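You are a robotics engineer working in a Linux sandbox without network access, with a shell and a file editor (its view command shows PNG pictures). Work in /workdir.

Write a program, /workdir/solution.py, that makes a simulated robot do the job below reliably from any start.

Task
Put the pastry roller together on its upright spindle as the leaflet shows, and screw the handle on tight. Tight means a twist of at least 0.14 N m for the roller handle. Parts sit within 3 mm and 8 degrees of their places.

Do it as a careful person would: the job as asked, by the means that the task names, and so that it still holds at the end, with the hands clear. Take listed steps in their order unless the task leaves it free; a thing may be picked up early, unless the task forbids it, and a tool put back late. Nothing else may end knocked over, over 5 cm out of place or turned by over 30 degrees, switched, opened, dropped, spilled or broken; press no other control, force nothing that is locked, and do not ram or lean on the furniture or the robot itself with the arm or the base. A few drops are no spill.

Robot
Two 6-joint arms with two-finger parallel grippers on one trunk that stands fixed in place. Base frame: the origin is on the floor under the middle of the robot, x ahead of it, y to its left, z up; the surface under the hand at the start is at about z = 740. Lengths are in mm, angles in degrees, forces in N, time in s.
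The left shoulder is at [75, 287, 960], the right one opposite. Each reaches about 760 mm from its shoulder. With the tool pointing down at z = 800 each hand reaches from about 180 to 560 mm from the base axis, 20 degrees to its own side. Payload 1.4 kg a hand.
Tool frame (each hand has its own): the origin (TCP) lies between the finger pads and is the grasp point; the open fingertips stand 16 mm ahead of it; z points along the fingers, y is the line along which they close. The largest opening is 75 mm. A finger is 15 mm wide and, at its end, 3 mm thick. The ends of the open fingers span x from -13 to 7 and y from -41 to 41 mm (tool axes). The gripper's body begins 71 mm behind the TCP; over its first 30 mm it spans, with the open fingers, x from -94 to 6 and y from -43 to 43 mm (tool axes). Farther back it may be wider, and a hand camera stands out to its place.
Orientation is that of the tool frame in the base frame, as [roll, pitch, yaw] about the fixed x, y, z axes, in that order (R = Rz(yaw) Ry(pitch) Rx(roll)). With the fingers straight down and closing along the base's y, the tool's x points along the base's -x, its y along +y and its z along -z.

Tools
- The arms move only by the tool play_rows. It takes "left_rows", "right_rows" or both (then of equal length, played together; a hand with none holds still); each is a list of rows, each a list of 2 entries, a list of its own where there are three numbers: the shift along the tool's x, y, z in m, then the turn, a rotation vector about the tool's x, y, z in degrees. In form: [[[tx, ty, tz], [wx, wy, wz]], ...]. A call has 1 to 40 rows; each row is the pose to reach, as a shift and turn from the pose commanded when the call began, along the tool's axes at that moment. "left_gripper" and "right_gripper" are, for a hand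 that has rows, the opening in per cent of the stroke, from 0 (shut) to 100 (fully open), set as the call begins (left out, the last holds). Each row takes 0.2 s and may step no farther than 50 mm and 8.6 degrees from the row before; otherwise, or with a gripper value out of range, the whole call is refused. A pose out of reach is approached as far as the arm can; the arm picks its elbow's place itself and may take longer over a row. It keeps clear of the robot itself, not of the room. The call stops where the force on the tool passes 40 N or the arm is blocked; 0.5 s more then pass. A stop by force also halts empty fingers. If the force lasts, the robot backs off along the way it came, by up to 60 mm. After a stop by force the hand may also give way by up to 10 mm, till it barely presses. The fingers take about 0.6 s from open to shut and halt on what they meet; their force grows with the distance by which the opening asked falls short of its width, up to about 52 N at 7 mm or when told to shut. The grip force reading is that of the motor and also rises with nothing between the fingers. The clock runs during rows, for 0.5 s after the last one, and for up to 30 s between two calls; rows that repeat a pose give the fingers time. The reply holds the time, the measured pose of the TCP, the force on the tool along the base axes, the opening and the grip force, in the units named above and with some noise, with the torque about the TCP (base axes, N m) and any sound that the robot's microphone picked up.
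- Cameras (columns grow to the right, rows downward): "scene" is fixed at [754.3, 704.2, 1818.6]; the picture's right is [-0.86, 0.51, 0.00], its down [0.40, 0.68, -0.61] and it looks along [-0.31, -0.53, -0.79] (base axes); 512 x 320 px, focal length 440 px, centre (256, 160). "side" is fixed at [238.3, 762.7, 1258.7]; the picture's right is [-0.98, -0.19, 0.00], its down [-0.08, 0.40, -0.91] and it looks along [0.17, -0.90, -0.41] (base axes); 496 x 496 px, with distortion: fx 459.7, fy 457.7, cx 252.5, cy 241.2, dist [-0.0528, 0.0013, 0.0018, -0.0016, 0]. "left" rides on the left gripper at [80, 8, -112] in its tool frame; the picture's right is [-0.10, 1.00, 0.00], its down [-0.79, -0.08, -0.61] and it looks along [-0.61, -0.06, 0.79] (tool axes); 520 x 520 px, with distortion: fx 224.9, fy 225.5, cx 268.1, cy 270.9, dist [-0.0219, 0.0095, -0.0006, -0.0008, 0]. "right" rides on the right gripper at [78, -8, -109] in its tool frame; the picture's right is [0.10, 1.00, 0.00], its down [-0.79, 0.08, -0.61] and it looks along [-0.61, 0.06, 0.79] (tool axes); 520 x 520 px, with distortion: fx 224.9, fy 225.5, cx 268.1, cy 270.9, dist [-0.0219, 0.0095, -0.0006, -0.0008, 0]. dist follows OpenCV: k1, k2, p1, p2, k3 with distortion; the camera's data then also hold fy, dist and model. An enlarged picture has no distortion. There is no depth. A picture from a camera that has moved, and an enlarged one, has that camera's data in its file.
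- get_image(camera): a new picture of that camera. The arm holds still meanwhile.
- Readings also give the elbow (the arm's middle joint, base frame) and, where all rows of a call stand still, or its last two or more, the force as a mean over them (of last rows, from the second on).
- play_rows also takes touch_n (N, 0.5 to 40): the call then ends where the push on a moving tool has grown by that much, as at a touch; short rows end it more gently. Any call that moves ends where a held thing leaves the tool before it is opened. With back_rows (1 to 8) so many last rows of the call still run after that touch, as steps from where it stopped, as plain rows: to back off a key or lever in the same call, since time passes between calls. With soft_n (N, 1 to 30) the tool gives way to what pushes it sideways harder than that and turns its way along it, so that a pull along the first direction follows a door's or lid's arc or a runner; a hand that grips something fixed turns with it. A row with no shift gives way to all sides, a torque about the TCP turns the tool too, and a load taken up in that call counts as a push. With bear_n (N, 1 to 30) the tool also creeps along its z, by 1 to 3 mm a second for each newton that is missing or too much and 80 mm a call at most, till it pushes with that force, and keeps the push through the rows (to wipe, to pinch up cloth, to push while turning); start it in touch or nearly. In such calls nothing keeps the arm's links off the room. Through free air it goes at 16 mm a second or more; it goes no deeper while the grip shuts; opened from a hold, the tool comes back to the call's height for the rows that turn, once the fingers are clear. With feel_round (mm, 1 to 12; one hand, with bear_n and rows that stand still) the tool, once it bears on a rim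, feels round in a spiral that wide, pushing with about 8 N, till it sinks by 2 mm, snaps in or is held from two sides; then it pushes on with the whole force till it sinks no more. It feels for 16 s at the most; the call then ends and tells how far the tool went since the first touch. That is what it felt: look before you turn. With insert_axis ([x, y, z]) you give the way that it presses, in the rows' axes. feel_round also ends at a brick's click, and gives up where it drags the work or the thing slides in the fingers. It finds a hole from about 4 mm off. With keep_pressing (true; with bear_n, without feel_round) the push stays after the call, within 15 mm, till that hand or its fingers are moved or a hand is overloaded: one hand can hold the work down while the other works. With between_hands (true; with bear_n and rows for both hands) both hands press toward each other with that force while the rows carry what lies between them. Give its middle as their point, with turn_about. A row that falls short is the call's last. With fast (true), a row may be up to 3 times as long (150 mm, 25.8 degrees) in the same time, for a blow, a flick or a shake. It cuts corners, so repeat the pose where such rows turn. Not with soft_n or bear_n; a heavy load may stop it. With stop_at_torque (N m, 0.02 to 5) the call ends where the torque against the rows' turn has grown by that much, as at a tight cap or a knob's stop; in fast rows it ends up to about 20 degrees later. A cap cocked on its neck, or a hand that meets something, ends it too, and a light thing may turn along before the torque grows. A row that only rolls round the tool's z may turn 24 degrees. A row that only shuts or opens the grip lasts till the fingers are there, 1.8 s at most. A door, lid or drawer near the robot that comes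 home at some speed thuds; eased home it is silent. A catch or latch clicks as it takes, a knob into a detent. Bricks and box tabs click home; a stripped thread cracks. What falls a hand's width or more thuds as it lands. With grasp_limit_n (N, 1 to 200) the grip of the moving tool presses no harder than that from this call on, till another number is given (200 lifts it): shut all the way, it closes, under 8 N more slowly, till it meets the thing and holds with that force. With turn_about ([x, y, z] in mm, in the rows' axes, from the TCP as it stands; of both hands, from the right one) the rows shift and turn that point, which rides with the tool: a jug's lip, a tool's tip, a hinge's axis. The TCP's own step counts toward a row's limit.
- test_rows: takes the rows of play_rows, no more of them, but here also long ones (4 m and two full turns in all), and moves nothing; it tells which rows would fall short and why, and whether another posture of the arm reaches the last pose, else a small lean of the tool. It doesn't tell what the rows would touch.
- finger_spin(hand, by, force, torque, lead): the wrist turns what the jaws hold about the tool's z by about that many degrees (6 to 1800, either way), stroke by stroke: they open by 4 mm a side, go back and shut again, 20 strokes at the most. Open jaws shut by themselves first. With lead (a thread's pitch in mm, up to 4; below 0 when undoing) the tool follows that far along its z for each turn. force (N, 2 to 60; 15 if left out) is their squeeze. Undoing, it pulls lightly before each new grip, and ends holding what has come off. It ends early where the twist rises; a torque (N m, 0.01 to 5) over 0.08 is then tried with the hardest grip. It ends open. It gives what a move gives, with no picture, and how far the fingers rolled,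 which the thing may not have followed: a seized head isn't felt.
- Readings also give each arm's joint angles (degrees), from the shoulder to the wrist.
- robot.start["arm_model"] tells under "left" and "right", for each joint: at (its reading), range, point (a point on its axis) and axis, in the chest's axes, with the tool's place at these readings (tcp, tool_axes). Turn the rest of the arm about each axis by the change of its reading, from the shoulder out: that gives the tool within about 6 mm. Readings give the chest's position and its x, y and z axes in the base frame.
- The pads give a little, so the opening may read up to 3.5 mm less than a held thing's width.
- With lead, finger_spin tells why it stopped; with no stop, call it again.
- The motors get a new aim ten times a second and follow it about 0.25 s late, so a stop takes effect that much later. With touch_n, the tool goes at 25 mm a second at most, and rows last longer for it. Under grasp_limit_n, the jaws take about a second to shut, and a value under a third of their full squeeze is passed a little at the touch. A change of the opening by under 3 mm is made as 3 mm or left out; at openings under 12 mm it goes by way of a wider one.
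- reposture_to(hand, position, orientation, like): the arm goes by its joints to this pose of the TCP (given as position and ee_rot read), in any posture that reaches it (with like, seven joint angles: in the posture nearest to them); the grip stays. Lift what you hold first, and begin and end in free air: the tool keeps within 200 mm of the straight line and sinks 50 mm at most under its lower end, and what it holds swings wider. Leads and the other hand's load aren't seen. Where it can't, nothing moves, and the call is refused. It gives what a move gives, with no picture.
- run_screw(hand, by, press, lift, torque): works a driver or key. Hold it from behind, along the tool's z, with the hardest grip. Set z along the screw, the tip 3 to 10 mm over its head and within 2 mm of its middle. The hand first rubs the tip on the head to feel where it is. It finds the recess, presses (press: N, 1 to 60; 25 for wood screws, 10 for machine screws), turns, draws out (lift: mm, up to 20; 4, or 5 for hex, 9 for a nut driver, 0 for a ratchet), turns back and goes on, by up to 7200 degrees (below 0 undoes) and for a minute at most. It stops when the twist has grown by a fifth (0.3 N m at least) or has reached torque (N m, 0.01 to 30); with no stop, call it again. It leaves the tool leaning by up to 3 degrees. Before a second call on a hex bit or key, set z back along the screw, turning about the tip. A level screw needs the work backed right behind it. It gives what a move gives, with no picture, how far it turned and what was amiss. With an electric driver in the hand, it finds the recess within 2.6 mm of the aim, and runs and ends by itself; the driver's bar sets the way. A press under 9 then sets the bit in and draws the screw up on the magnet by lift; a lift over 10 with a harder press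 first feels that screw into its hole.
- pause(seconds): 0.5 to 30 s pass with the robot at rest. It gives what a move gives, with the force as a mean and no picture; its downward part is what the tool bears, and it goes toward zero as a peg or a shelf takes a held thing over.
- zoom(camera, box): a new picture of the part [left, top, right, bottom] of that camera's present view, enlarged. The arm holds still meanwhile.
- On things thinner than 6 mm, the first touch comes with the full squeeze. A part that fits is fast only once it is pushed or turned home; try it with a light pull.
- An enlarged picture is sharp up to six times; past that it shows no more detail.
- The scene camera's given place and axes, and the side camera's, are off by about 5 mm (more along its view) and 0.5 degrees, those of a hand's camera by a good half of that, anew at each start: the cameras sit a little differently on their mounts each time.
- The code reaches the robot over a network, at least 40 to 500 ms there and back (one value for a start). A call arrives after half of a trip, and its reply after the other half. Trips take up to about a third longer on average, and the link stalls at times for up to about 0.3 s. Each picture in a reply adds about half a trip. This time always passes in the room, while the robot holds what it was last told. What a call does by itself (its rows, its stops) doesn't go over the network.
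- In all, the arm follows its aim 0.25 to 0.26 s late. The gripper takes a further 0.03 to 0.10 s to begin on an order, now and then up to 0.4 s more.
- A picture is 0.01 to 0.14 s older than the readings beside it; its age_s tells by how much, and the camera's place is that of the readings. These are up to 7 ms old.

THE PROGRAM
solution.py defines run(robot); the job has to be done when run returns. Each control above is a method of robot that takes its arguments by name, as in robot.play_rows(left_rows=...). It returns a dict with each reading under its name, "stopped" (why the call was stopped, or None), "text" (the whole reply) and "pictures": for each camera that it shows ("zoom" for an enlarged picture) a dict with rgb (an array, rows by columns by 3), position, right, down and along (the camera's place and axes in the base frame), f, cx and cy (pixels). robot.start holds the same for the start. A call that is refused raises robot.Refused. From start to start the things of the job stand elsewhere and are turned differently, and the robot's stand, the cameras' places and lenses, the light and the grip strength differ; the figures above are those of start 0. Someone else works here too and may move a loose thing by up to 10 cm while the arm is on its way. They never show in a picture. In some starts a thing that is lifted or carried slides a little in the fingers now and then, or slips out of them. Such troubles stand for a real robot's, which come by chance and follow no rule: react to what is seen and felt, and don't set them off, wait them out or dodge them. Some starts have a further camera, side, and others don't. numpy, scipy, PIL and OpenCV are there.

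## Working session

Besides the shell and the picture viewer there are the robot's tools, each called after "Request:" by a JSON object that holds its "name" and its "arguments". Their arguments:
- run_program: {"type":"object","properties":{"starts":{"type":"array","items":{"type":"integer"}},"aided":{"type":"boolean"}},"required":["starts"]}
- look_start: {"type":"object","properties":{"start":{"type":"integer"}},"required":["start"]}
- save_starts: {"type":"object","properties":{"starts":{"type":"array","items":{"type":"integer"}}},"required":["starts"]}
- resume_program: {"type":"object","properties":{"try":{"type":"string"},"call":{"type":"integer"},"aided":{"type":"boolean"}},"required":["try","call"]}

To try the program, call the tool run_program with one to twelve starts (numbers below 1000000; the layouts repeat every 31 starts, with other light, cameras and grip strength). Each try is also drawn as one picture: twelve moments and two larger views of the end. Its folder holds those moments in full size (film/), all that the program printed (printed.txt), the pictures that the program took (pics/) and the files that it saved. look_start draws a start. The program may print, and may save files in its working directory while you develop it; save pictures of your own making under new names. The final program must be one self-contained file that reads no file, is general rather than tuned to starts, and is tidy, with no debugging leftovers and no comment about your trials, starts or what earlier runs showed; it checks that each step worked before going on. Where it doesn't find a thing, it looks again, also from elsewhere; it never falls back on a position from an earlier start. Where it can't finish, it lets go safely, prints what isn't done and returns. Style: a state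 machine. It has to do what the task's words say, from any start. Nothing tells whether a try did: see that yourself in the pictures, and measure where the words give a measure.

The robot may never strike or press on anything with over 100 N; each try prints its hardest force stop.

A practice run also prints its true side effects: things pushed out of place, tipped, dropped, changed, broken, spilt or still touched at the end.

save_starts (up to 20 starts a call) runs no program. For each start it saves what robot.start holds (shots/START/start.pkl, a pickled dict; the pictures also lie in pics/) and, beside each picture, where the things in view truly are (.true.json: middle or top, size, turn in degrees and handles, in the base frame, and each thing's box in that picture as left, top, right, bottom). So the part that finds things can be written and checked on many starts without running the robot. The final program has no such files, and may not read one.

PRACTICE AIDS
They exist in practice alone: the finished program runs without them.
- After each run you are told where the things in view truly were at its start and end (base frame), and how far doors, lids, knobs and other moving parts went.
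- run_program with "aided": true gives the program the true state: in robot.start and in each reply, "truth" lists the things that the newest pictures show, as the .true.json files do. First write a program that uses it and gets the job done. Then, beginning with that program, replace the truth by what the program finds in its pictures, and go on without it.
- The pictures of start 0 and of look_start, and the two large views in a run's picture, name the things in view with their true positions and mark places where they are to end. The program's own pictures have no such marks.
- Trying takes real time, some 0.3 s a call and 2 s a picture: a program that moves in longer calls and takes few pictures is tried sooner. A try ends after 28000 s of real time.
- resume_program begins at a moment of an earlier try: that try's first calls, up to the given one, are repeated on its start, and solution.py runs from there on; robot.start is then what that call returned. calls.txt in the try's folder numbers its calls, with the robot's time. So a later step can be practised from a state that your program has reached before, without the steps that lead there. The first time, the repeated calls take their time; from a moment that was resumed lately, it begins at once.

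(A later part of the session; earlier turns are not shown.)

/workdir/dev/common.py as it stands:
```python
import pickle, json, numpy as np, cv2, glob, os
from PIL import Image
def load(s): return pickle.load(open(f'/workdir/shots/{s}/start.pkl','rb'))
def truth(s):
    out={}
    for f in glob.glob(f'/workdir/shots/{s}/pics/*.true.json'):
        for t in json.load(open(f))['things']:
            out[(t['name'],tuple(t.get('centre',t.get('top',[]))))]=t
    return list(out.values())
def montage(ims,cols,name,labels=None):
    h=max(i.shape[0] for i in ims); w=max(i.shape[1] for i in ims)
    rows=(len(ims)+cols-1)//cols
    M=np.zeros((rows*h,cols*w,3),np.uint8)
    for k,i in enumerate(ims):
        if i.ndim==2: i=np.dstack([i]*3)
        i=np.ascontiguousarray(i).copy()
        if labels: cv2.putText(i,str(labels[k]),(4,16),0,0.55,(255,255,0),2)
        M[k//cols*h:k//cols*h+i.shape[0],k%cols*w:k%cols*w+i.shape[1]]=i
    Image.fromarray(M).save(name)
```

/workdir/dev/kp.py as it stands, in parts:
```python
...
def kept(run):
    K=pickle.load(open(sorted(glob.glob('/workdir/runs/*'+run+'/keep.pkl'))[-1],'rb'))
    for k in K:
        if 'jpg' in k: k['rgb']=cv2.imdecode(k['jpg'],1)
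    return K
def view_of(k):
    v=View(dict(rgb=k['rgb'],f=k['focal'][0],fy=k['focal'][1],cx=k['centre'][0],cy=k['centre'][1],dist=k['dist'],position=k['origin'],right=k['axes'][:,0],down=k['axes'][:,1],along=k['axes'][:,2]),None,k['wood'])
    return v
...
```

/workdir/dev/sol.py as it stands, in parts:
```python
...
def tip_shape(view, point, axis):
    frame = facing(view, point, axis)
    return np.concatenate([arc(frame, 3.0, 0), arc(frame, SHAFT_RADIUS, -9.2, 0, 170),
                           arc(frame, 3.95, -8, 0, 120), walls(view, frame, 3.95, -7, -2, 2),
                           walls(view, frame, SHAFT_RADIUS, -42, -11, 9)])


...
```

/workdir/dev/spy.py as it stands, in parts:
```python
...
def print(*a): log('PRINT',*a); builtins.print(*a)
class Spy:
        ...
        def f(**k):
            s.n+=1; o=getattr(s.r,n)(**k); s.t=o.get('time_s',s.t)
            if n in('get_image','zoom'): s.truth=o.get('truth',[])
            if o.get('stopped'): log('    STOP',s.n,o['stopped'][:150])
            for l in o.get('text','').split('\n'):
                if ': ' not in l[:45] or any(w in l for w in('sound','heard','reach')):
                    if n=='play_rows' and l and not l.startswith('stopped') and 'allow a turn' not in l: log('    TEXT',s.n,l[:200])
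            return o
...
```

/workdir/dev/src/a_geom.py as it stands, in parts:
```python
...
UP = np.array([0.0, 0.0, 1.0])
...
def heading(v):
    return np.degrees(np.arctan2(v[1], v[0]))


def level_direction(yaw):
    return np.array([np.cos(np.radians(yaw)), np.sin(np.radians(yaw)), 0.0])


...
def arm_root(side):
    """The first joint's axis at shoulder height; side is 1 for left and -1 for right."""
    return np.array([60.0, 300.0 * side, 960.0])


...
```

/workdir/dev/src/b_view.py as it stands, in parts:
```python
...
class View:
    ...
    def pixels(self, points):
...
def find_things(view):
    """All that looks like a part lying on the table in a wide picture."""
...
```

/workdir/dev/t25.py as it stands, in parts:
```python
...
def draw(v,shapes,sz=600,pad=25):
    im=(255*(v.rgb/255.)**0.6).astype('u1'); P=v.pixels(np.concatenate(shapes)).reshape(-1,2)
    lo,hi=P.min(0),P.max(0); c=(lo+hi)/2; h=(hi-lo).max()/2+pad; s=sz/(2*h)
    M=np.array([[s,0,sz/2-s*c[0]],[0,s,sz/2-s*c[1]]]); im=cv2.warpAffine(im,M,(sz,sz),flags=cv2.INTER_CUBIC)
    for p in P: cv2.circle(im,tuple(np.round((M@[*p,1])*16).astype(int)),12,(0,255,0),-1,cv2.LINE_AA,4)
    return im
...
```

```bash
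cd /workdir; grep -n -A40 'choose call .* crimping' runs/027_start29/log.txt | tail -92 | cut -c1-260; echo ======; tail -48 runs/027_start19/log.txt | head -24| cut -c1-260
```

```text
191-    fit_part #73 moved [-1.  -9.7 -4.5] axis [ 0.2 -0.  57.3] s 0.05
192-    fit_part #73 moved [-1.  -9.7 -4.5] axis [ 0.2 -0.  57.3] s 0.05
193-    fit_part #73 moved [-1.  -9.7 -4.5] axis [ 0.2 -0.  57.3] s 0.05
194-    fit_part #73 moved [-1.  -9.7 -4.5] axis [ 0.2 -0.  57.3] s 0.05
195-    fit_part #73 moved [-1.  -9.7 -4.5] axis [ 0.2 -0.  57.3] s 0.05
196-    fit_part #73 moved [-1.  -9.7 -4.5] axis [ 0.2 -0.  57.3] s 0.05
197-PRINT Setback: the crimping wheel does not show where it was seen.
198-recover call 242 t 538
199-survey call 243 t 541
200:choose call 261 t 578 crimping wheel
201-   left [442.2 358.2 746. ] yaw 9 lean 25 roll 0 gap 75.0 syaw -44
202-approach call 262 t 582
203-    fit_part #84 moved [-7.4  0.2 -5.9] axis [-1.1 -0.3 57.3] s 0.11
204-    fit_part #84 moved [-7.4  0.2 -5.9] axis [-1.1 -0.3 57.3] s 0.11
205-    fit_part #84 moved [-7.4  0.2 -5.9] axis [-1.1 -0.3 57.3] s 0.11
206-    fit_part #84 moved [-7.4  0.2 -5.9] axis [-1.1 -0.3 57.3] s 0.11
207-    fit_part #84 moved [-7.4  0.2 -5.9] axis [-1.1 -0.3 57.3] s 0.11
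208-    fit_part #84 moved [-7.4  0.2 -5.9] axis [-1.1 -0.3 57.3] s 0.11
209-    fit_part #84 moved [-7.4  0.2 -5.9] axis [-1.1 -0.3 57.3] s 0.11
210-    fit_part #84 moved [-7.4  0.2 -5.9] axis [-1.1 -0.3 57.3] s 0.11
211-PRINT Setback: the crimping wheel does not show where it was seen.
212-recover call 266 t 588
213-survey call 267 t 591
214:choose call 289 t 630 crimping wheel
215-   left [194.7 199.7 746. ] yaw -22 lean -5 roll 0 gap 75.0 syaw None
216-approach call 290 t 634
217-    fit_part #97 moved [9.5 7.1 1. ] axis [-0.4  1.1 57.3] s 0.08
218-    fit_part #97 moved [9.5 7.1 1. ] axis [-0.4  1.1 57.3] s 0.08
219-    fit_part #97 moved [9.5 7.1 1. ] axis [-0.4  1.1 57.3] s 0.08
220-    fit_part #97 moved [9.5 7.1 1. ] axis [-0.4  1.1 57.3] s 0.08
221-    fit_part #97 moved [9.5 7.1 1. ] axis [-0.4  1.1 57.3] s 0.08
222-    fit_part #97 moved [9.5 7.1 1. ] axis [-0.4  1.1 57.3] s 0.08
223-    fit_part #97 moved [9.5 7.1 1. ] axis [-0.4  1.1 57.3] s 0.08
224-    fit_part #97 moved [9.5 7.1 1. ] axis [-0.4  1.1 57.3] s 0.08
225-PRINT Setback: the crimping wheel does not show where it was seen.
226-recover call 294 t 640
227-survey call 295 t 642
228:choose call 317 t 680 crimping wheel
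229-   right [194.8 198.5 746. ] yaw -5 lean 0 roll 0 gap 75.0 syaw None
230-approach call 317 t 680
231-    fit_part #110 moved [-8.2 -8.8 -2.4] axis [-1.6 -0.1 57.3] s 0.04
232-    fit_part #110 moved [-8.2 -8.8 -2.4] axis [-1.6 -0.1 57.3] s 0.04
233-    fit_part #110 moved [-8.2 -8.8 -2.4] axis [-1.6 -0.1 57.3] s 0.04
234-    fit_part #110 moved [-8.2 -8.8 -2.4] axis [-1.6 -0.1 57.3] s 0.04
235-    fit_part #110 moved [-8.2 -8.8 -2.4] axis [-1.6 -0.1 57.3] s 0.04
236-    fit_part #110 moved [-8.2 -8.8 -2.4] axis [-1.6 -0.1 57.3] s 0.04
237-    fit_part #110 moved [-8.2 -8.8 -2.4] axis [-1.6 -0.1 57.3] s 0.04
238-    fit_part #110 moved [-8.2 -8.8 -2.4] axis [-1.6 -0.1 57.3] s 0.04
239-PRINT Setback: the crimping wheel does not show where it was seen.
240-recover call 321 t 692
241-survey call 322 t 695
242:choose call 336 t 723 crimping wheel
243-   right [ 719.8 -314.9  746. ] yaw -1 lean 40 roll 0 gap 75.0 syaw 44
244-approach call 337 t 726
245-PRINT Setback: the right arm was held up: a pose was out of its reach.
246-recover call 339 t 736
247-survey call 339 t 736
248-    STOP 340 stopped (right hand): the force on the tool passed its limit at 144 N (the readings are from after the stop); the commanded pose is now the measured o
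249:choose call 363 t 776 crimping wheel
250-   right [194.5 203.2 746. ] yaw 155 lean 53 roll 0 gap 65.0 syaw 44
251-approach call 364 t 780
252-    TEXT 366 right hand out of reach, approached as far as the arm can: row 32 (row 32: the arm would meet the robot's body; short by 9.0 mm and 1.0 degrees)
253-PRINT Setback: the right arm was held up: a pose was out of its reach.
254-recover call 366 t 790
255-survey call 366 t 790
256-    TEXT 369 right hand out of reach, approached as far as the arm can: row 1 (row 1: the arm would meet the robot's body; short by 4.0 mm and 1.0 degrees)
257-PRINT Setback: the right arm was held up: a pose was out of its reach.
258-recover call 369 t 793
259-survey call 369 t 793
260-    TEXT 372 right hand out of reach, approached as far as the arm can: row 1 (row 1: the arm would meet the robot's body; short by 6.0 mm and 2.0 degrees)
261-PRINT Setback: the right arm was held up: a pose was out of its reach.
262-recover call 372 t 796
263-survey call 372 t 796
264-    TEXT 375 right hand out of reach, approached as far as the arm can: row 1 (row 1: the arm would meet the robot's body; short by 5.0 mm and 2.0 degrees)
265-PRINT Setback: the right arm was held up: a pose was out of its reach.
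266-recover call 375 t 799
267-survey call 375 t 799
268-    TEXT 378 right hand out of reach, approached as far as the arm can: row 1 (row 1: the arm would meet the robot's body; short by 10.0 mm and 3.0 degrees)
269-PRINT Setback: the right arm was held up: a pose was out of its reach.
270-recover call 378 t 802
271-survey call 378 t 802
272-    TEXT 381 right hand out of reach, approached as far as the arm can: row 1 (row 1: the arm would meet the robot's body; short by 5.0 mm and 2.0 degrees)
273-PRINT Setback: the right arm was held up: a pose was out of its reach.
274-recover call 381 t 805
275-survey call 381 t 805
276-    TEXT 384 right hand out of reach, approached as far as the arm can: row 1 (row 1: the arm would meet the robot's body; short by 6.0 mm and 2.0 degrees)
277-PRINT Setback: the right arm was held up: a pose was out of its reach.
278-give_up call 384 t 808
279-    TEXT 387 right hand out of reach, approached as far as the arm can: row 1 (row 1: the arm would meet the robot's body; short by 6.0 mm and 2.0 degrees)
280-PRINT While drawing clear: the right arm was held up: a pose was out of its reach.
281-PRINT Not done: the crimping wheel is not on; the end collar is not on; the roller handle is not on; the handle is not tight.
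282-END 1107 s real 129 pics
======
thread call 182 t 415
inspect call 185 t 426
    fit_part #59 moved [-0.1  2.1 -0.8] axis [ 0.5 -0.3 57.3] s 0.66
choose call 186 t 426 spiked wheel
   left [ 223.1 -225.5  746. ] yaw -133 lean 45 roll 0 gap 65.0 syaw -54
approach call 187 t 430
choose call 191 t 442 spiked wheel
   right [ 194.  -249.9  746. ] yaw 21 lean -5 roll 0 gap 75.0 syaw None
approach call 193 t 452
    TEXT 195 right hand out of reach, approached as far as the arm can: row 14 (row 14: the arm would meet the robot's body; short by 6.0 mm and 1.0 degrees)
PRINT Setback: the right arm was held up: a pose was out of its reach.
recover call 195 t 458
survey call 195 t 458
PRINT Setback: it found no way there; nothing moved.
recover call 196 t 458
survey call 196 t 458
PRINT Setback: it found no way there; nothing moved.
recover call 197 t 458
survey call 197 t 458
PRINT Setback: it found no way there; nothing moved.
recover call 198 t 458
survey call 198 t 458
PRINT Setback: it found no way there; nothing moved.
recover call 199 t 458
```

```bash
cd /workdir/dev; cat kp.py; cat t25.py | head -30; sed -n '150,186p' ../runs/027_start29/log.txt | grep -v 'fit_part' | cut -c1-200; sed -n '336,342p' ../runs/027_start29/calls.txt
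```

```text
from common import *
import sol
from sol import *
np.set_printoptions(precision=1,suppress=True,linewidth=200)
def kept(run):
    K=pickle.load(open(sorted(glob.glob('/workdir/runs/*'+run+'/keep.pkl'))[-1],'rb'))
    for k in K:
        if 'jpg' in k: k['rgb']=cv2.imdecode(k['jpg'],1)
    return K
def view_of(k):
    v=View(dict(rgb=k['rgb'],f=k['focal'][0],fy=k['focal'][1],cx=k['centre'][0],cy=k['centre'][1],dist=k['dist'],position=k['origin'],right=k['axes'][:,0],down=k['axes'][:,1],along=k['axes'][:,2]),None,k['wood'])
    return v
if __name__=='__main__':
    import sys
    K=kept(sys.argv[1]); tags=sys.argv[2].split(','); cols=int(sys.argv[3]); sz=int(sys.argv[4])
    S=[(i,k) for i,k in enumerate(K) if k['tag'] in tags]
    if len(sys.argv)>5: S=eval('S['+sys.argv[5]+']')
    montage([cv2.resize(k['rgb'],(sz,sz),interpolation=cv2.INTER_AREA) for i,k in S],cols,'m1.png',[f"{i} {k['tag']}" for i,k in S])
from kp import *
import sys
def draw(v,shapes,sz=600,pad=25):
    im=(255*(v.rgb/255.)**0.6).astype('u1'); P=v.pixels(np.concatenate(shapes)).reshape(-1,2)
    lo,hi=P.min(0),P.max(0); c=(lo+hi)/2; h=(hi-lo).max()/2+pad; s=sz/(2*h)
    M=np.array([[s,0,sz/2-s*c[0]],[0,s,sz/2-s*c[1]]]); im=cv2.warpAffine(im,M,(sz,sz),flags=cv2.INTER_CUBIC)
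    for p in P: cv2.circle(im,tuple(np.round((M@[*p,1])*16).astype(int)),12,(0,255,0),-1,cv2.LINE_AA,4)
    return im
if __name__=='__main__':
  K=kept('025_start2'); ims=[];lab=[]
  for i in (3,4,5):
    k=K[i]; v=view_of(k); r=[f for f in k['fits'] if f[0]=='fit_tip'][-1][2]
    print(i,v.rgb.shape,v.focal,np.linalg.norm(r[0]-v.origin),(r[0]-v.origin)[2]); ims.append(draw(v,[capped_tip_shape(v,r[0],r[1])])); lab.append(i)
  for i in (6,7,8):
    k=K[i]; v=view_of(k); ims.append(cv2.resize((255*(v.rgb/255.)**0.6).astype('u1'),(600,600))); lab.append(i)
  montage(ims,3,'m1.png',lab)
   left [ 356.  -101.1  749. ] yaw -54 lean 25 roll 0 gap 46.0 syaw -44
approach call 187 t 421
take call 191 t 429
    settle 1 [ 1.3 -4.1  0.6]
    nudge 1 1.1
   hold [ 0.5 -0.  10.4] gap 20.8
align call 197 t 443
    settle 1 [-0.1 -0.9 -1.4]
    fit_tip #55 moved [ 0.4  0.3 -0.3] axis [ 0.   0.1 57.3] s 0.68
    ERR long s left [ 0.3 -1.   0.2] miss [ 0.3 -1.1  9.2] tilt [0.  0.4]
    nudge 1 0.5
enter call 200 t 450
thread call 201 t 454
inspect call 204 t 463
choose call 205 t 463 crimping wheel
   left [191.3 217.8 746. ] yaw -17 lean -5 roll 0 gap 75.0 syaw None
approach call 205 t 463
PRINT Setback: the crimping wheel does not show where it was seen.
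recover call 209 t 470
survey call 210 t 473
choose call 232 t 511 crimping wheel
   right [194.7 203.  746. ] yaw 155 lean 53 roll 0 gap 65.0 syaw 44
approach call 232 t 511
choose call 237 t 524 crimping wheel
336 723.2 s get_image
337 726.4 s play_rows
338 728.2 s play_rows
339 736.0 s play_rows
340 737.0 s reposture_to
341 738.3 s pause
342 743.5 s play_rows
```

View /workdir/runs/027_start29/film.png

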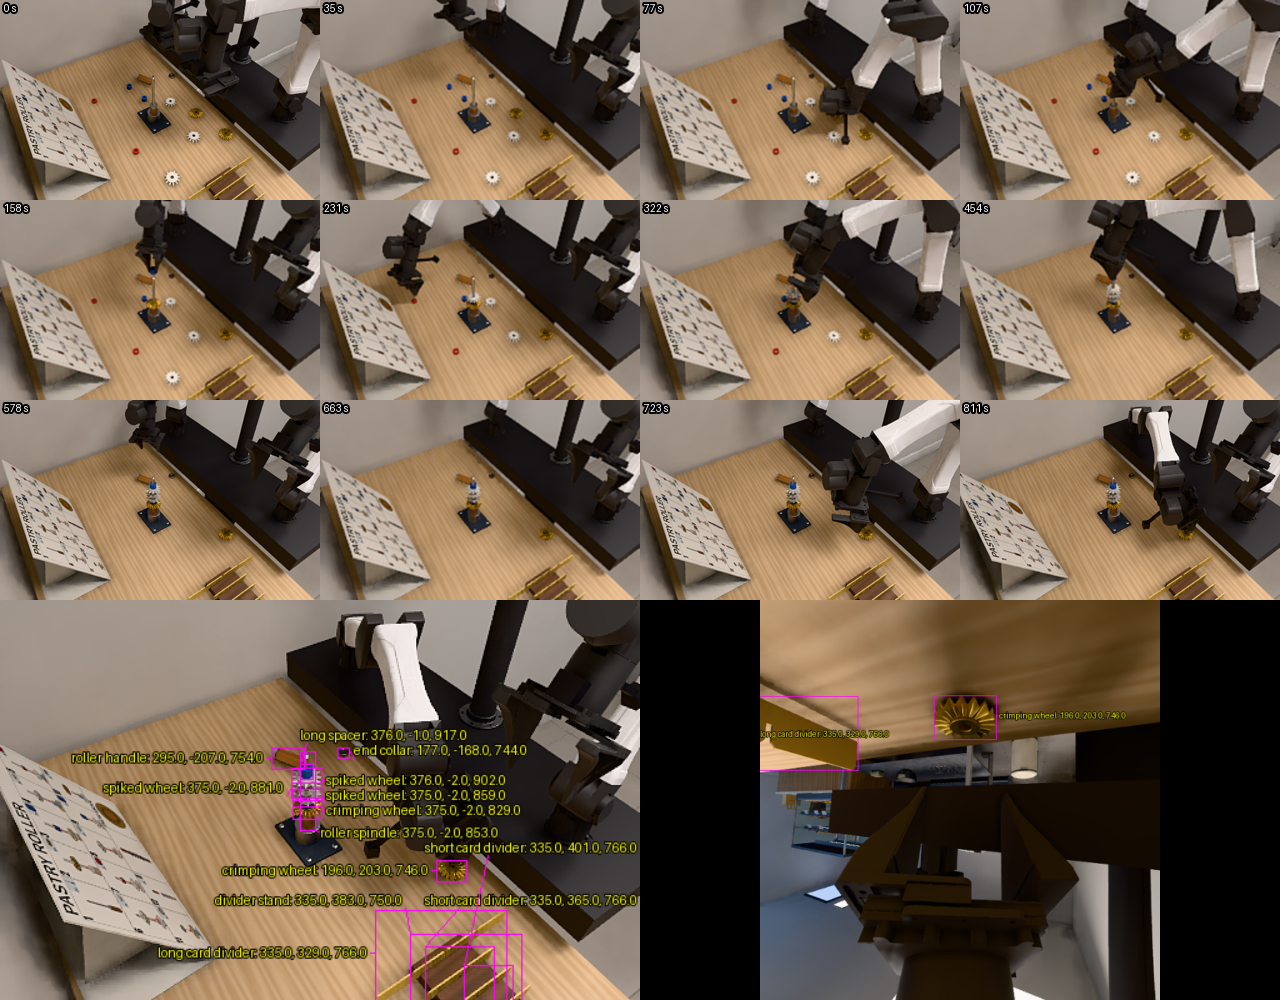

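```bash
cd /workdir/dev; python kp.py 027_start29 approach 6 260 -12:; python - <<'E'
import pickle,numpy as np
np.set_printoptions(precision=1,suppress=True,linewidth=200)
M=pickle.load(open('/workdir/runs/027_start29/moves.pkl','rb'))
for m in M:
    if 337<=m['call']<=343: print(m['call'],m['state'],m['q0'],m['a0'],m['q1'],m['a1'],m['rows'],m['ok'],m['F'])
E
```

```text
337 choose [ 20.6  -0.7 123.7  51.4  86.7 -14. ] [ 20.3  -1.9 124.6  50.2  87.6 -12.8] [ -5.  -28.9  99.8  78.   89.5  -0.7] [ -4.2 -29.1  98.8  79.4  90.9   1.2] 11 True [-0.4, -0.7, -3.6]
338 approach [ -4.4 -29.4 100.4  77.6  89.9  -0.5] [ -4.5 -29.3  99.1  78.8  90.9   0.9] [ -4.5 -29.5 100.5  77.7  89.9  -0.5] [ -4.5 -29.3  99.1  78.8  90.9   0.9] 6 True [-0.5, 2.1, -2.9]
339 approach [ -4.5 -29.5 100.5  77.7  89.9  -0.5] [ -4.5 -29.3  99.1  78.8  90.9   0.9] [-2.4 71.1 24.2 33.7 87.1  4. ] [-2.4 71.1 24.2 33.7 87.1  4. ] 36 False [-11.4, -1.5, 10.9]
342 survey [-2.9 71.1 21.1 33.4 86.   4.3] [-2.4 71.1 24.2 33.7 87.1  4. ] [21.   1.  91.5 82.  90.9 32.3] [21.7  1.  91.2 83.8 91.9 33.8] 23 True [4.7, -0.1, 3.4]
```

View /workdir/dev/m1.png

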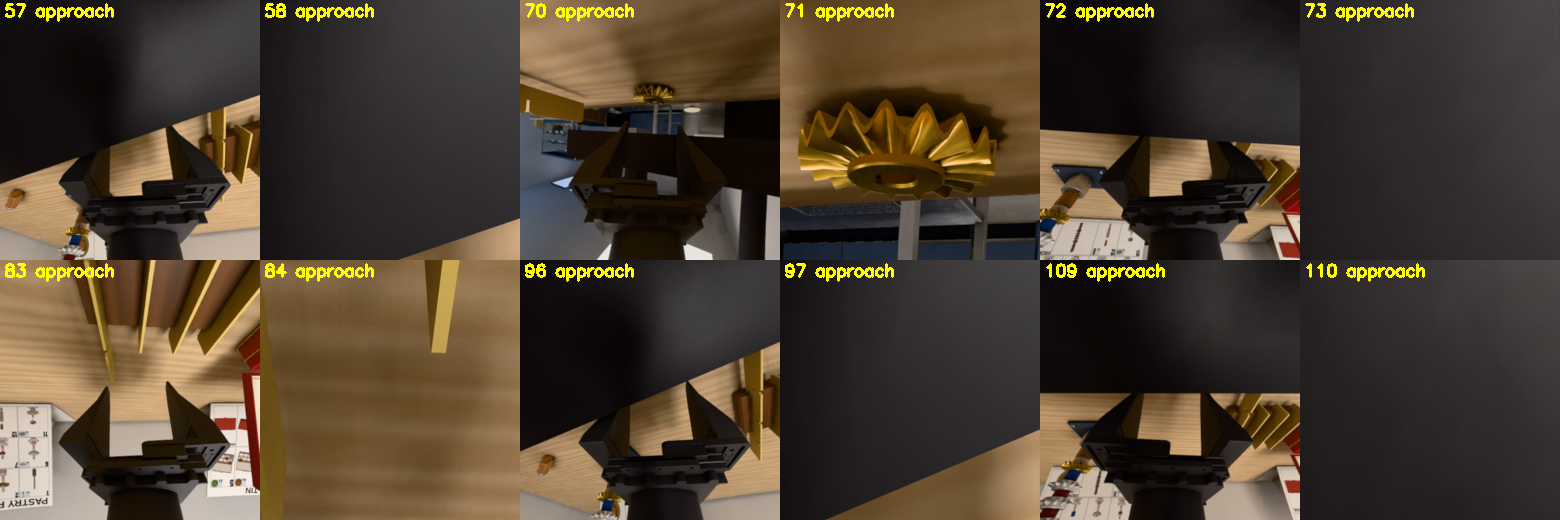

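```bash
cd /workdir; grep -E '^choose|^   (left|right)|ERR|fit_tip|PRINT|STOP|retry|TEXT|lay_aside|revisit' runs/027_start17/log.txt | sed -E 's/ +/ /g; s/moved.*axis.* s / s /; s/ tilt.*//; s/ t [0-9]+//' | awk '/fit_tip/{printf "%s %s ",$2,$4; next}/^choose/{printf "%s ",$0; next}{print}' | cut -c1-150 | head -75
```

```text
choose call 31 crimping wheel  left [426.3 120.5 746. ] yaw -26 lean 25 roll 0 gap 75.0 syaw -47
#16 0.51  ERR crimpi left [ 2.1 -1.2 9.8] miss [-15.9 4.6 16.8]
#17 0.47 #17 0.48 PRINT Setback: the spindle's tip does not show.
lay_aside call 49
choose call 54 crimping wheel  left [402. 118.5 746. ] yaw -28 lean 25 roll 0 gap 75.0 syaw -47
#22 0.49 #22 0.49 PRINT Setback: the spindle's tip does not show.
lay_aside call 71
choose call 76 crimping wheel  right [247. 93.1 746. ] yaw 65 lean 25 roll 0 gap 75.0 syaw 39
#26 0.73  ERR crimpi right [-3.2 -0.4 2.9] miss [-1.9 6. 18.9]
#27 0.53  ERR crimpi right [-20. -1.8 16. ] miss [-17.2 -1.5 19. ]
#28 0.57  ERR crimpi right [-18.2 -0.9 16.6] miss [ 3. -0.2 13.6]
retry call 95
#29 0.69  ERR crimpi right [10.3 -0.4 -2.4] miss [ 30.9 -0.1 -12.2]
#30 0.6  ERR crimpi right [13.2 0.8 -2.1] miss [-1.6 2.3 5.9]
#31 0.67  ERR crimpi right [ 5.5 -0.8 -1.7] miss [-7.6 -0.7 5.3]
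#32 0.74  ERR crimpi right [-0.1 -0.3 0.3] miss [-3.8 0.1 10.3]
#33 0.74  ERR crimpi right [-0.7 -0.5 0.8] miss [ 2. -0.2 7.8]
choose call 111 long spacer  left [459.7 -28.4 749. ] yaw -9 lean 15 roll 0 gap 46.0 syaw -47
choose call 116 long spacer  right [460.7 -42.7 749. ] yaw 18 lean 20 roll 0 gap 46.0 syaw 39
PRINT Setback: the right arm finds no clear way.
choose call 138 long spacer  left [458.3 -25.5 749. ] yaw -119 lean 45 roll 0 gap 46.0 syaw -47
#50 0.62  ERR long s left [ 3. 0. 10.1] miss [2.8 1.3 3.1]
PRINT Setback: the long spacer does not show on the stack.
revisit call 180
PRINT Setback: the long spacer does not show on the stack.
revisit call 198
choose call 202 spiked wheel  left [402.6 224.2 746. ] yaw -12 lean 25 roll 0 gap 75.0 syaw -47
#75 0.47 #75 0.47 PRINT Setback: the spindle's tip does not show.
lay_aside call 214
choose call 219 spiked wheel  left [439.5 220.3 746. ] yaw -12 lean 25 roll 0 gap 75.0 syaw -47
#79 0.46 #79 0.46 PRINT Setback: the spindle's tip does not show.
lay_aside call 232
choose call 237 spiked wheel  right [247.6 -22.7 746. ] yaw 56 lean 25 roll 0 gap 75.0 syaw 39
#83 0.69  ERR spiked right [-0.3 -0.4 0.5] miss [3.3 0.6 7.5]
choose call 258 short spacer  right [ 507.6 -134. 745. ] yaw 100 lean 25 roll 0 gap 46.0 syaw 39
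#88 0.74  ERR short right [ 0.9 0.1 -0.2] miss [1.6 0.9 9.8]
choose call 277 spiked wheel  left [439.5 218.9 746. ] yaw 18 lean 25 roll 0 gap 75.0 syaw -47
#93 0.47 #93 0.47 PRINT Setback: the spindle's tip does not show.
lay_aside call 292
choose call 297 spiked wheel  left [441. 219.6 746. ] yaw -42 lean 25 roll 0 gap 75.0 syaw -47
#97 0.46 #97 0.46 PRINT Setback: the spindle's tip does not show.
lay_aside call 310
choose call 315 spiked wheel  right [253.5 195.4 746. ] yaw 69 lean 25 roll 0 gap 75.0 syaw 39
#101 0.63  ERR spiked right [-1.8 -0.2 1.2] miss [-1. -0.8 8.2]
choose call 340 short spacer  left [309.3 -23.4 745. ] yaw -37 lean 40 roll 0 gap 46.0 syaw -47
choose call 344 short spacer  right [318.3 -51.5 745. ] yaw 14 lean 40 roll 0 gap 46.0 syaw 39
 TEXT 348 right hand out of reach, approached as far as the arm can: row 28 (row 28: the arm would meet the robot's body; short by 8.0 mm and 1.0 degr
PRINT Setback: the right arm was held up: a pose was out of its reach.
choose call 364 short spacer  left [306.9 -19.7 745. ] yaw -37 lean 40 roll 0 gap 46.0 syaw -47
choose call 367 short spacer  right [318.1 -51.6 745. ] yaw 44 lean 45 roll 0 gap 35.0 syaw 39
choose call 372 short spacer  left [304. -26.5 745. ] yaw -38 lean 40 roll 0 gap 46.0 syaw -47
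choose call 376 short spacer  right [318.9 -51.5 745. ] yaw 44 lean 45 roll 0 gap 35.0 syaw 39
choose call 381 short spacer  left [304.5 -26. 745. ] yaw -38 lean 40 roll 0 gap 46.0 syaw -47
choose call 385 short spacer  right [318.4 -51.1 745. ] yaw 44 lean 45 roll 0 gap 35.0 syaw 39
choose call 390 short spacer  left [304.5 -25.4 745. ] yaw -38 lean 40 roll 0 gap 46.0 syaw -47
choose call 394 short spacer  right [318.4 -51.1 745. ] yaw 44 lean 45 roll 0 gap 35.0 syaw 39
choose call 399 short spacer  left [303.4 -26.5 745. ] yaw -38 lean 40 roll 0 gap 46.0 syaw -47
choose call 403 short spacer  right [318.5 -51.1 745. ] yaw 44 lean 45 roll 0 gap 35.0 syaw 39
choose call 408 short spacer  left [304.1 -26.1 745. ] yaw -38 lean 40 roll 0 gap 46.0 syaw -47
choose call 412 short spacer  right [318.3 -50.6 745. ] yaw 44 lean 45 roll 0 gap 35.0 syaw 39
choose call 417 short spacer  left [303.7 -26.3 745. ] yaw -38 lean 40 roll 0 gap 46.0 syaw -47
choose call 421 short spacer  right [319. -52. 745.] yaw 44 lean 45 roll 0 gap 35.0 syaw 39
choose call 426 short spacer  left [304.6 -25.2 745. ] yaw -38 lean 40 roll 0 gap 46.0 syaw -47
choose call 430 short spacer  right [318.3 -51.1 745. ] yaw 44 lean 45 roll 0 gap 35.0 syaw 39
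choose call 435 short spacer  left [304.7 -25.3 745. ] yaw -38 lean 40 roll 0 gap 46.0 syaw -47
choose call 439 short spacer  right [318.1 -51. 745. ] yaw 44 lean 45 roll 0 gap 35.0 syaw 39
choose call 444 short spacer  left [304.6 -25.8 745. ] yaw -38 lean 40 roll 0 gap 46.0 syaw -47
choose call 448 short spacer  right [318.5 -51.2 745. ] yaw 44 lean 45 roll 0 gap 35.0 syaw 39
choose call 453 short spacer  left [304.4 -25.4 745. ] yaw -38 lean 40 roll 0 gap 46.0 syaw -47
choose call 457 short spacer  right [317.7 -50.7 745. ] yaw 44 lean 45 roll 0 gap 35.0 syaw 39
choose call 462 short spacer  left [304.4 -25.8 745. ] yaw -38 lean 40 roll 0 gap 46.0 syaw -47
choose call 466 short spacer  right [318. -50.8 745. ] yaw 44 lean 45 roll 0 gap 35.0 syaw 39
choose call 471 short spacer  left [304.1 -26.3 745. ] yaw -38 lean 40 roll 0 gap 46.0 syaw -47
choose call 475 short spacer  right [318.4 -51.3 745. ] yaw 44 lean 45 roll 0 gap 35.0 syaw 39
choose call 480 short spacer  left [304.3 -26.1 745. ] yaw -38 lean 40 roll 0 gap 46.0 syaw -47
```

```bash
cd /workdir/dev; cat > t27.py <<'E'
from t25 import *
K=kept('027_start11'); ims=[];lab=[]
for i in (23,29,39,65,69,73):
    k=K[i]; v=view_of(k); r=[f for f in k['fits'] if f[0]=='fit_tip'][-1][2]
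    ims.append(draw(v,[tip_shape(v,r[0],r[1])],500,70)); lab.append(f'{i} {r[2]:.2f}')
montage(ims,3,'m1.png',lab)
E
python t27.py
```

```text
(no output)
```

View /workdir/dev/m1.png

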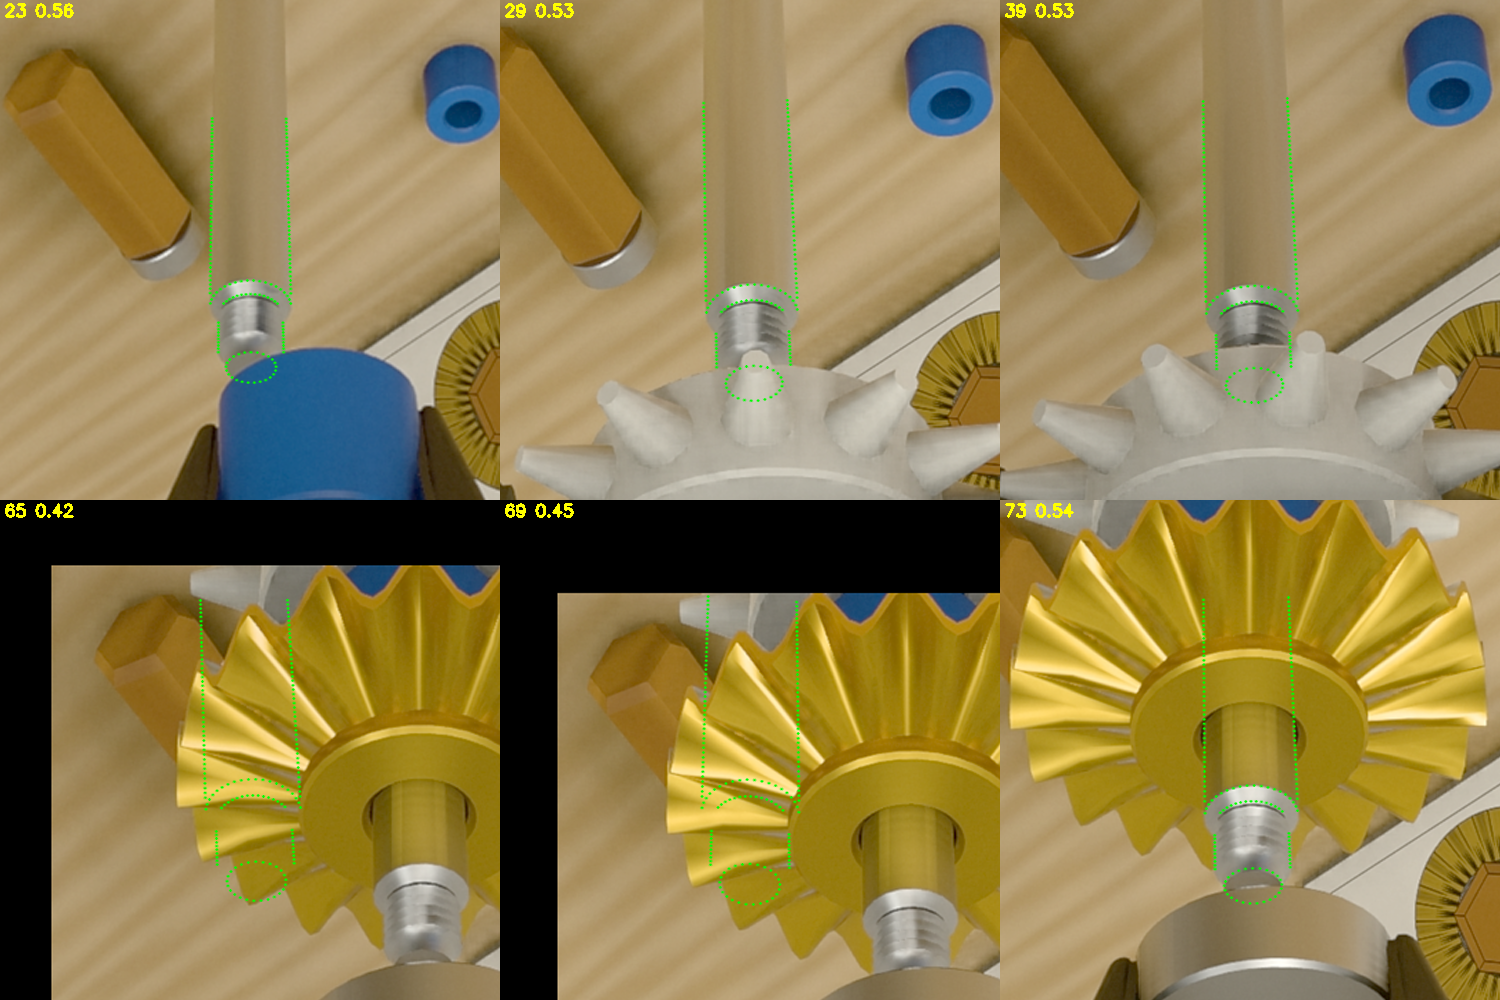

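```bash
cd /workdir/dev; ls -la ../runs/*/keep.pkl | awk '{print $5,$9}'; cat > t28.py <<'E'
from kp import *
import sys
for run in sys.argv[1:]:
    K=kept(run); print('==',run)
    sp=next(np.array(t['centre'],float) for k in K for t in k['truth'] if t['name']=='roller spindle')
    rows={'left':[],'right':[]}
    for i,k in enumerate(K):
        if k['tag'] not in('align','inspect') or 'fits' not in k: continue
        side=1 if k['name']=='left' else -1; yaw=heading(sp-arm_root(side)); F=np.array([level_direction(yaw),level_direction(yaw+90),UP]).T
        lean=np.degrees(np.arctan2(-k['pose'][1][2,0],-k['pose'][1][2,2]))
        P=max([f[2] for f in k['fits'] if f[0]=='fit_part'],key=lambda r:r[2])
        c=[np.array(t['centre'],float) for t in k['truth'] if t['name']==k['kind']]
        if not c: continue
        c=min(c,key=lambda p:np.linalg.norm(p-P[0]))
        e=(P[0]-c)@F
        rows[k['name']].append(f"{k['tag'][0]}{k['kind'][:2]}{lean:.0f}[{e[0]:.1f} {e[1]:.1f} {e[2]:.1f}]")
    for n,r in rows.items(): print(n,*r)
E
python t28.py 027_start5 027_start11 027_start19 027_start29
```

```text
494327 ../runs/013_start0/keep.pkl
6727636 ../runs/017_start0/keep.pkl
5 ../runs/018_start0/keep.pkl
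3309158 ../runs/019_start0/keep.pkl
24429906 ../runs/020_start2/keep.pkl
2957880 ../runs/021_start2/keep.pkl
5755871 ../runs/022_start2/keep.pkl
11995686 ../runs/023_start2/keep.pkl
7210209 ../runs/024_start2/keep.pkl
4236560 ../runs/025_start2/keep.pkl
5267710 ../runs/026_start0/keep.pkl
4580479 ../runs/026_start11/keep.pkl
4750478 ../runs/026_start17/keep.pkl
5190575 ../runs/026_start19/keep.pkl
4326857 ../runs/026_start29/keep.pkl
5026479 ../runs/026_start5/keep.pkl
28830930 ../runs/027_start11/keep.pkl
24842854 ../runs/027_start19/keep.pkl
39752986 ../runs/027_start29/keep.pkl
30395543 ../runs/027_start5/keep.pkl
== 027_start5
left acr29[4.2 -4.4 5.0] icr31[3.9 -6.4 4.5] alo35[3.6 -5.5 3.6] ilo36[2.1 -2.9 3.9] asp35[4.4 -5.4 4.9] asp36[4.8 -5.4 5.6] isp37[-1.1 -3.9 6.4] asp34[2.4 -5.5 3.9] asp36[11.2 1.2 6.6] asp54[0.1 -5.3 6.0] asp35[4.6 -5.4 3.5] isp37[-0.0 -4.7 4.7] asp35[5.2 -4.8 3.7] isp36[-1.8 -4.3 4.4] aen35[3.4 -5.1 4.8] ien36[3.4 -6.7 4.0]
right ash34[0.5 -6.4 2.2] ish34[-0.8 -2.0 3.5] ash39[1.0 -6.6 0.7] ish38[-2.0 -3.6 1.6] alo52[-4.2 -6.1 -0.8] alo54[-2.0 -6.2 -0.9] alo55[-2.5 -6.3 -0.7] ilo55[-0.9 -3.8 0.5] acr34[-1.7 -6.0 3.4] icr37[-1.6 -4.1 3.8] aro84[-2.1 -7.2 4.1] aro84[-0.9 -6.7 4.2]
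== 027_start11
left alo24[10.6 -11.0 3.8] alo25[10.8 -12.2 4.4] ilo26[8.1 -10.8 3.8] asp25[11.4 -12.4 2.8] isp26[6.9 -11.0 4.3] asp25[7.7 -11.4 4.8] isp26[7.5 -10.8 4.1] ash24[12.7 -12.2 3.7] ish25[10.0 -10.2 2.4] aen25[10.7 -12.2 1.8] aen25[9.8 -12.7 4.8] aen25[11.8 -11.7 4.2] ien25[7.8 -12.1 4.0]
right acr24[1.8 -5.9 3.7] icr26[0.4 -4.2 3.1] ash24[1.8 -6.3 1.1] ish25[-0.5 -3.2 1.7] asp25[-0.7 -6.6 -1.9] isp25[-2.7 -4.5 -2.6] alo26[2.1 -6.5 1.5] ilo26[0.3 -3.6 2.3] acr30[1.0 -6.3 0.8] icr30[-1.2 -3.3 1.3] aro78[-2.6 -6.9 8.8]
== 027_start19
left
right acr25[4.8 -2.1 1.8] acr26[4.0 -2.5 2.0] icr26[2.0 -0.8 2.0] alo25[4.6 -2.6 2.5] ilo26[2.1 -0.7 3.2] asp26[3.2 -1.9 -2.0] isp26[0.4 -0.1 -1.1] ash25[6.1 -2.2 0.9] ash24[6.1 -2.6 0.5] ish25[1.3 -0.6 1.7] asp27[3.1 -1.8 0.6] isp26[0.0 -1.5 1.8] ash26[4.7 -2.4 1.7] ash25[4.9 -1.9 1.7] ish25[2.8 -0.1 1.4]
== 027_start29
left acr54[2.1 0.5 -2.4] acr54[4.0 0.5 -2.4] icr55[2.7 0.4 -2.7] asp25[-0.4 0.5 3.6] isp26[2.5 -0.1 2.0] asp25[-0.8 1.5 1.4] isp25[0.4 0.8 0.6] ash25[1.0 0.9 2.2] ish26[2.9 0.2 1.3] alo24[1.9 0.6 -1.2] ilo24[1.0 1.1 -0.0]
right alo24[3.7 2.0 3.5] ilo26[3.3 4.3 4.0] ash25[3.3 1.9 4.2] ish26[4.1 2.9 3.7] asp25[2.0 1.9 -0.5] isp25[-0.1 2.0 -0.6]
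```

```bash
cd /workdir; for s in 0 5 11 17 19 29; do echo == $s; head -8 runs/027_start$s/log.txt | grep -E 'fingers|array' | sed -E 's/array|np.float64//g; s/ +/ /g; s/(0\.[0-9]{2})[0-9]+/\1/' | cut -c1-330; done; sed -n '1,60p' runs/027_start17/log.txt | cut -c1-120 | grep -E 'approach|fit_|take|hold' | head -14; grep -A6 'call 111 ' runs/027_start17/log.txt | cut -c1-120 | tail -5;  grep -A12 'approach call 13[89]' runs/027_start17/log.txt | cut -c1-120
```

```text
== 0
 fingers (([ 2.7, -3.8, -0.7]), (0.80))
 fingers (([ 7.4, -2.6, -8. ]), (0.81))
 [(([-0.9, -1.5, 2. ]), ([ 1. , -2. , 3.4]), ([ 3.2, 3.3, -0.9])), (([ 0.2, -0.8, 2.2]), ([-2.3, -4. , 5.4]), ([ 6.2, 3.8, -8.5]))] [432. -32.7 744. ] ['cr', 'cr', 'en', 'lo', 'lo', 'ro', 'sh', 'sh', 'sp', 'sp', 'sp']
== 5
 fingers (([-1.1, -1.2, 1.8]), (0.76))
 fingers (([-2.1, -2.2, 0.6]), (0.78))
 [(([4.5, 2.2, 4.2]), ([-2.5, 1.1, 7.8]), ([-0.7, 1.4, 1.9])), (([-0.3, -2.3, 0.4]), ([-2.2, -7.8, 2.4]), ([-2.4, 1.8, 0.8]))] [502.8 0.4 744. ] ['cr', 'cr', 'en', 'lo', 'lo', 'ro', 'sh', 'sh', 'sp', 'sp', 'sp']
== 11
 fingers (([-0.2, 0.4, 2.7]), (0.73))
 fingers (([-0.4, 0.5, 2.8]), (0.83))
 fingers (([ 5. , 0.9, -1.8]), (0.80))
 [(([ 6.1, 0.5, -1. ]), ([ 1.4, -0. , 8.2]), ([ 0.2, -0.1, 2.9])), (([2. , 0.8, 1.7]), ([ 1.6, -8.7, 4. ]), ([ 4.9, -0.1, -2.2]))] [453.6 -25.3 744. ] ['cr', 'cr', 'en', 'lo', 'lo', 'ro', 'sh', 'sh', 'sp', 'sp', 'sp']
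== 17
 fingers (([-1.3, -1.5, -1.3]), (0.82))
 fingers (([-1.2, 0.2, -2.4]), (0.82))
 [(([ 5.3, 1.3, -0.6]), ([4.5, 0.1, 2.8]), ([-1.1, 1.7, -1.2])), (([-3.4, -1.3, 2.7]), ([-8.6, 1.5, 6.7]), ([-1.3, -0.5, -2.3]))] [380.1 -39.2 744. ] ['cr', 'cr', 'cr', 'en', 'lo', 'lo', 'ro', 'sh', 'sh', 'sp', 'sp', 'sp']
== 19
 fingers (([-2.4, 0.7, 3.6]), (0.85))
 fingers (([ 1.9, -3.1, -1.4]), (0.82))
 [(([1.3, 0.6, 1.5]), ([-0.4, 2.5, 5.9]), ([-2.1, -0.3, 3.8])), (([ 1.4, -1.3, -1.5]), ([ 1.7, -3.4, 3.8]), ([ 1.3, 3.3, -1.6]))] [ 378.7 -133.6 744. ] ['cr', 'cr', 'en', 'en', 'lo', 'lo', 'ro', 'sh', 'sh', 'sp', 'sp', 'sp']
== 29
 fingers (([2.1, 2.1, 4.6]), (0.85))
 fingers (([ 0.5, -0.4, 5. ]), (0.85))
 [(([-1.2, 1.1, -0.9]), ([-1.2, -2.8, 4.7]), ([ 2.1, -2.5, 4.4])), (([ 1.1, 1.5, -3.6]), ([0.9, 1.3, 0.8]), ([0.8, 0.5, 5. ]))] [373.6 0.7 744. ] ['cr', 'cr', 'en', 'lo', 'lo', 'ro', 'sh', 'sh', 'sp', 'sp', 'sp']
approach call 31 t 53
    fit_part #14 moved [-9.4  0.9  9.3] axis [ 1.8 -0.8 57.3] s 0.63
take call 35 t 62
    fit_part #15 moved [ 1.4  0.8 -0.6] axis [ 1.3  0.1 57.3] s 0.68
   hold [ 1.7  0.  13.9] gap 49.9
    fit_part #16 moved [-0.6 -0.3 -0.2] axis [ 1.5  0.5 57.3] s 0.69
    fit_tip #16 moved [13.1 -3.1 -3.1] axis [-0.2  1.2 57.3] s 0.51
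    fit_part #17 moved [ 1.3  0.2 -0.5] axis [-1.1 -0.1 57.3] s 0.66
    fit_tip #17 moved [ 4.3 -1.   0.5] axis [ 0.   0.1 57.3] s 0.47
    fit_tip #17 moved [ 5.  -1.1 -0.4] axis [-0.1 -0.1 57.3] s 0.48
approach call 54 t 112
    fit_part #19 moved [-3.1  0.5  3.9] axis [ 3.1 -1.2 57.2] s 0.63
take call 58 t 115
    fit_part #20 moved [ 4.7  0.3 -4.3] axis [ 0.9 -0.3 57.3] s 0.68
approach call 112 t 255
    fit_part #36 moved [-4.8  0.8  1.5] axis [ 0.4 -0.6 57.3] s 0.71
choose call 116 t 264 long spacer
   right [460.7 -42.7 749. ] yaw 18 lean 20 roll 0 gap 46.0 syaw 39
approach call 117 t 271
approach call 138 t 313
    fit_part #48 moved [ 1.6  0.4 -2.5] axis [ 0.   1.3 57.3] s 0.74
take call 142 t 323
    settle 1 [ 0.   1.4 -2. ]
    nudge 1 0.4
    fit_part #49 moved [-1.6  2.9 -0.8] axis [ 3.1  0.9 57.2] s 0.74
   hold [ 3.   0.  10.1] gap 21.0
align call 148 t 336
    settle 1 [-0.2  0.  -4. ]
    fit_part #50 moved [ 1.6 -0.2  0.7] axis [ 1.2  0.8 57.3] s 0.77
    fit_tip #50 moved [-1.5 -2.   4.5] axis [ 0.   0.1 57.3] s 0.62
    ERR long s left [ 3.   0.  10.1] miss [2.8 1.3 3.1] tilt [1.2 0.8]
    nudge 3 0.6
```

```bash
cd /workdir/dev; cat > t29.py <<'E'
from kp import *
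import sys
def overlay(k,sz=520):
    v=view_of(k); im=(255*(v.rgb/255.)**0.6).astype('u1').copy()
    for t in k['truth']:
        p=v.pixels(np.array(t['centre'],float)); cv2.drawMarker(im,tuple(np.round(p).astype(int)),(255,0,255),cv2.MARKER_CROSS,9,1)
    for t in find_things(v):
        p=v.pixels(t.point); cv2.circle(im,tuple(np.round(p).astype(int)),5,(0,255,0),1); cv2.putText(im,t.kind.name[:2],tuple(np.round(p).astype(int)+6),0,.4,(0,255,0))
    return cv2.resize(im,(sz,sz))
if __name__=='__main__':
    ims=[];lab=[]
    for a in sys.argv[1:]:
        run,idx=a.split(':'); K=kept(run)
        for i in map(int,idx.split(',')): ims.append(overlay(K[i])); lab.append(f'{run} {i} {K[i]["name"]}')
    montage(ims,3,'m1.png',lab)
E
python t29.py 027_start19:60,29,30 026_start17:1,3,4
```

```text
(no output)
```

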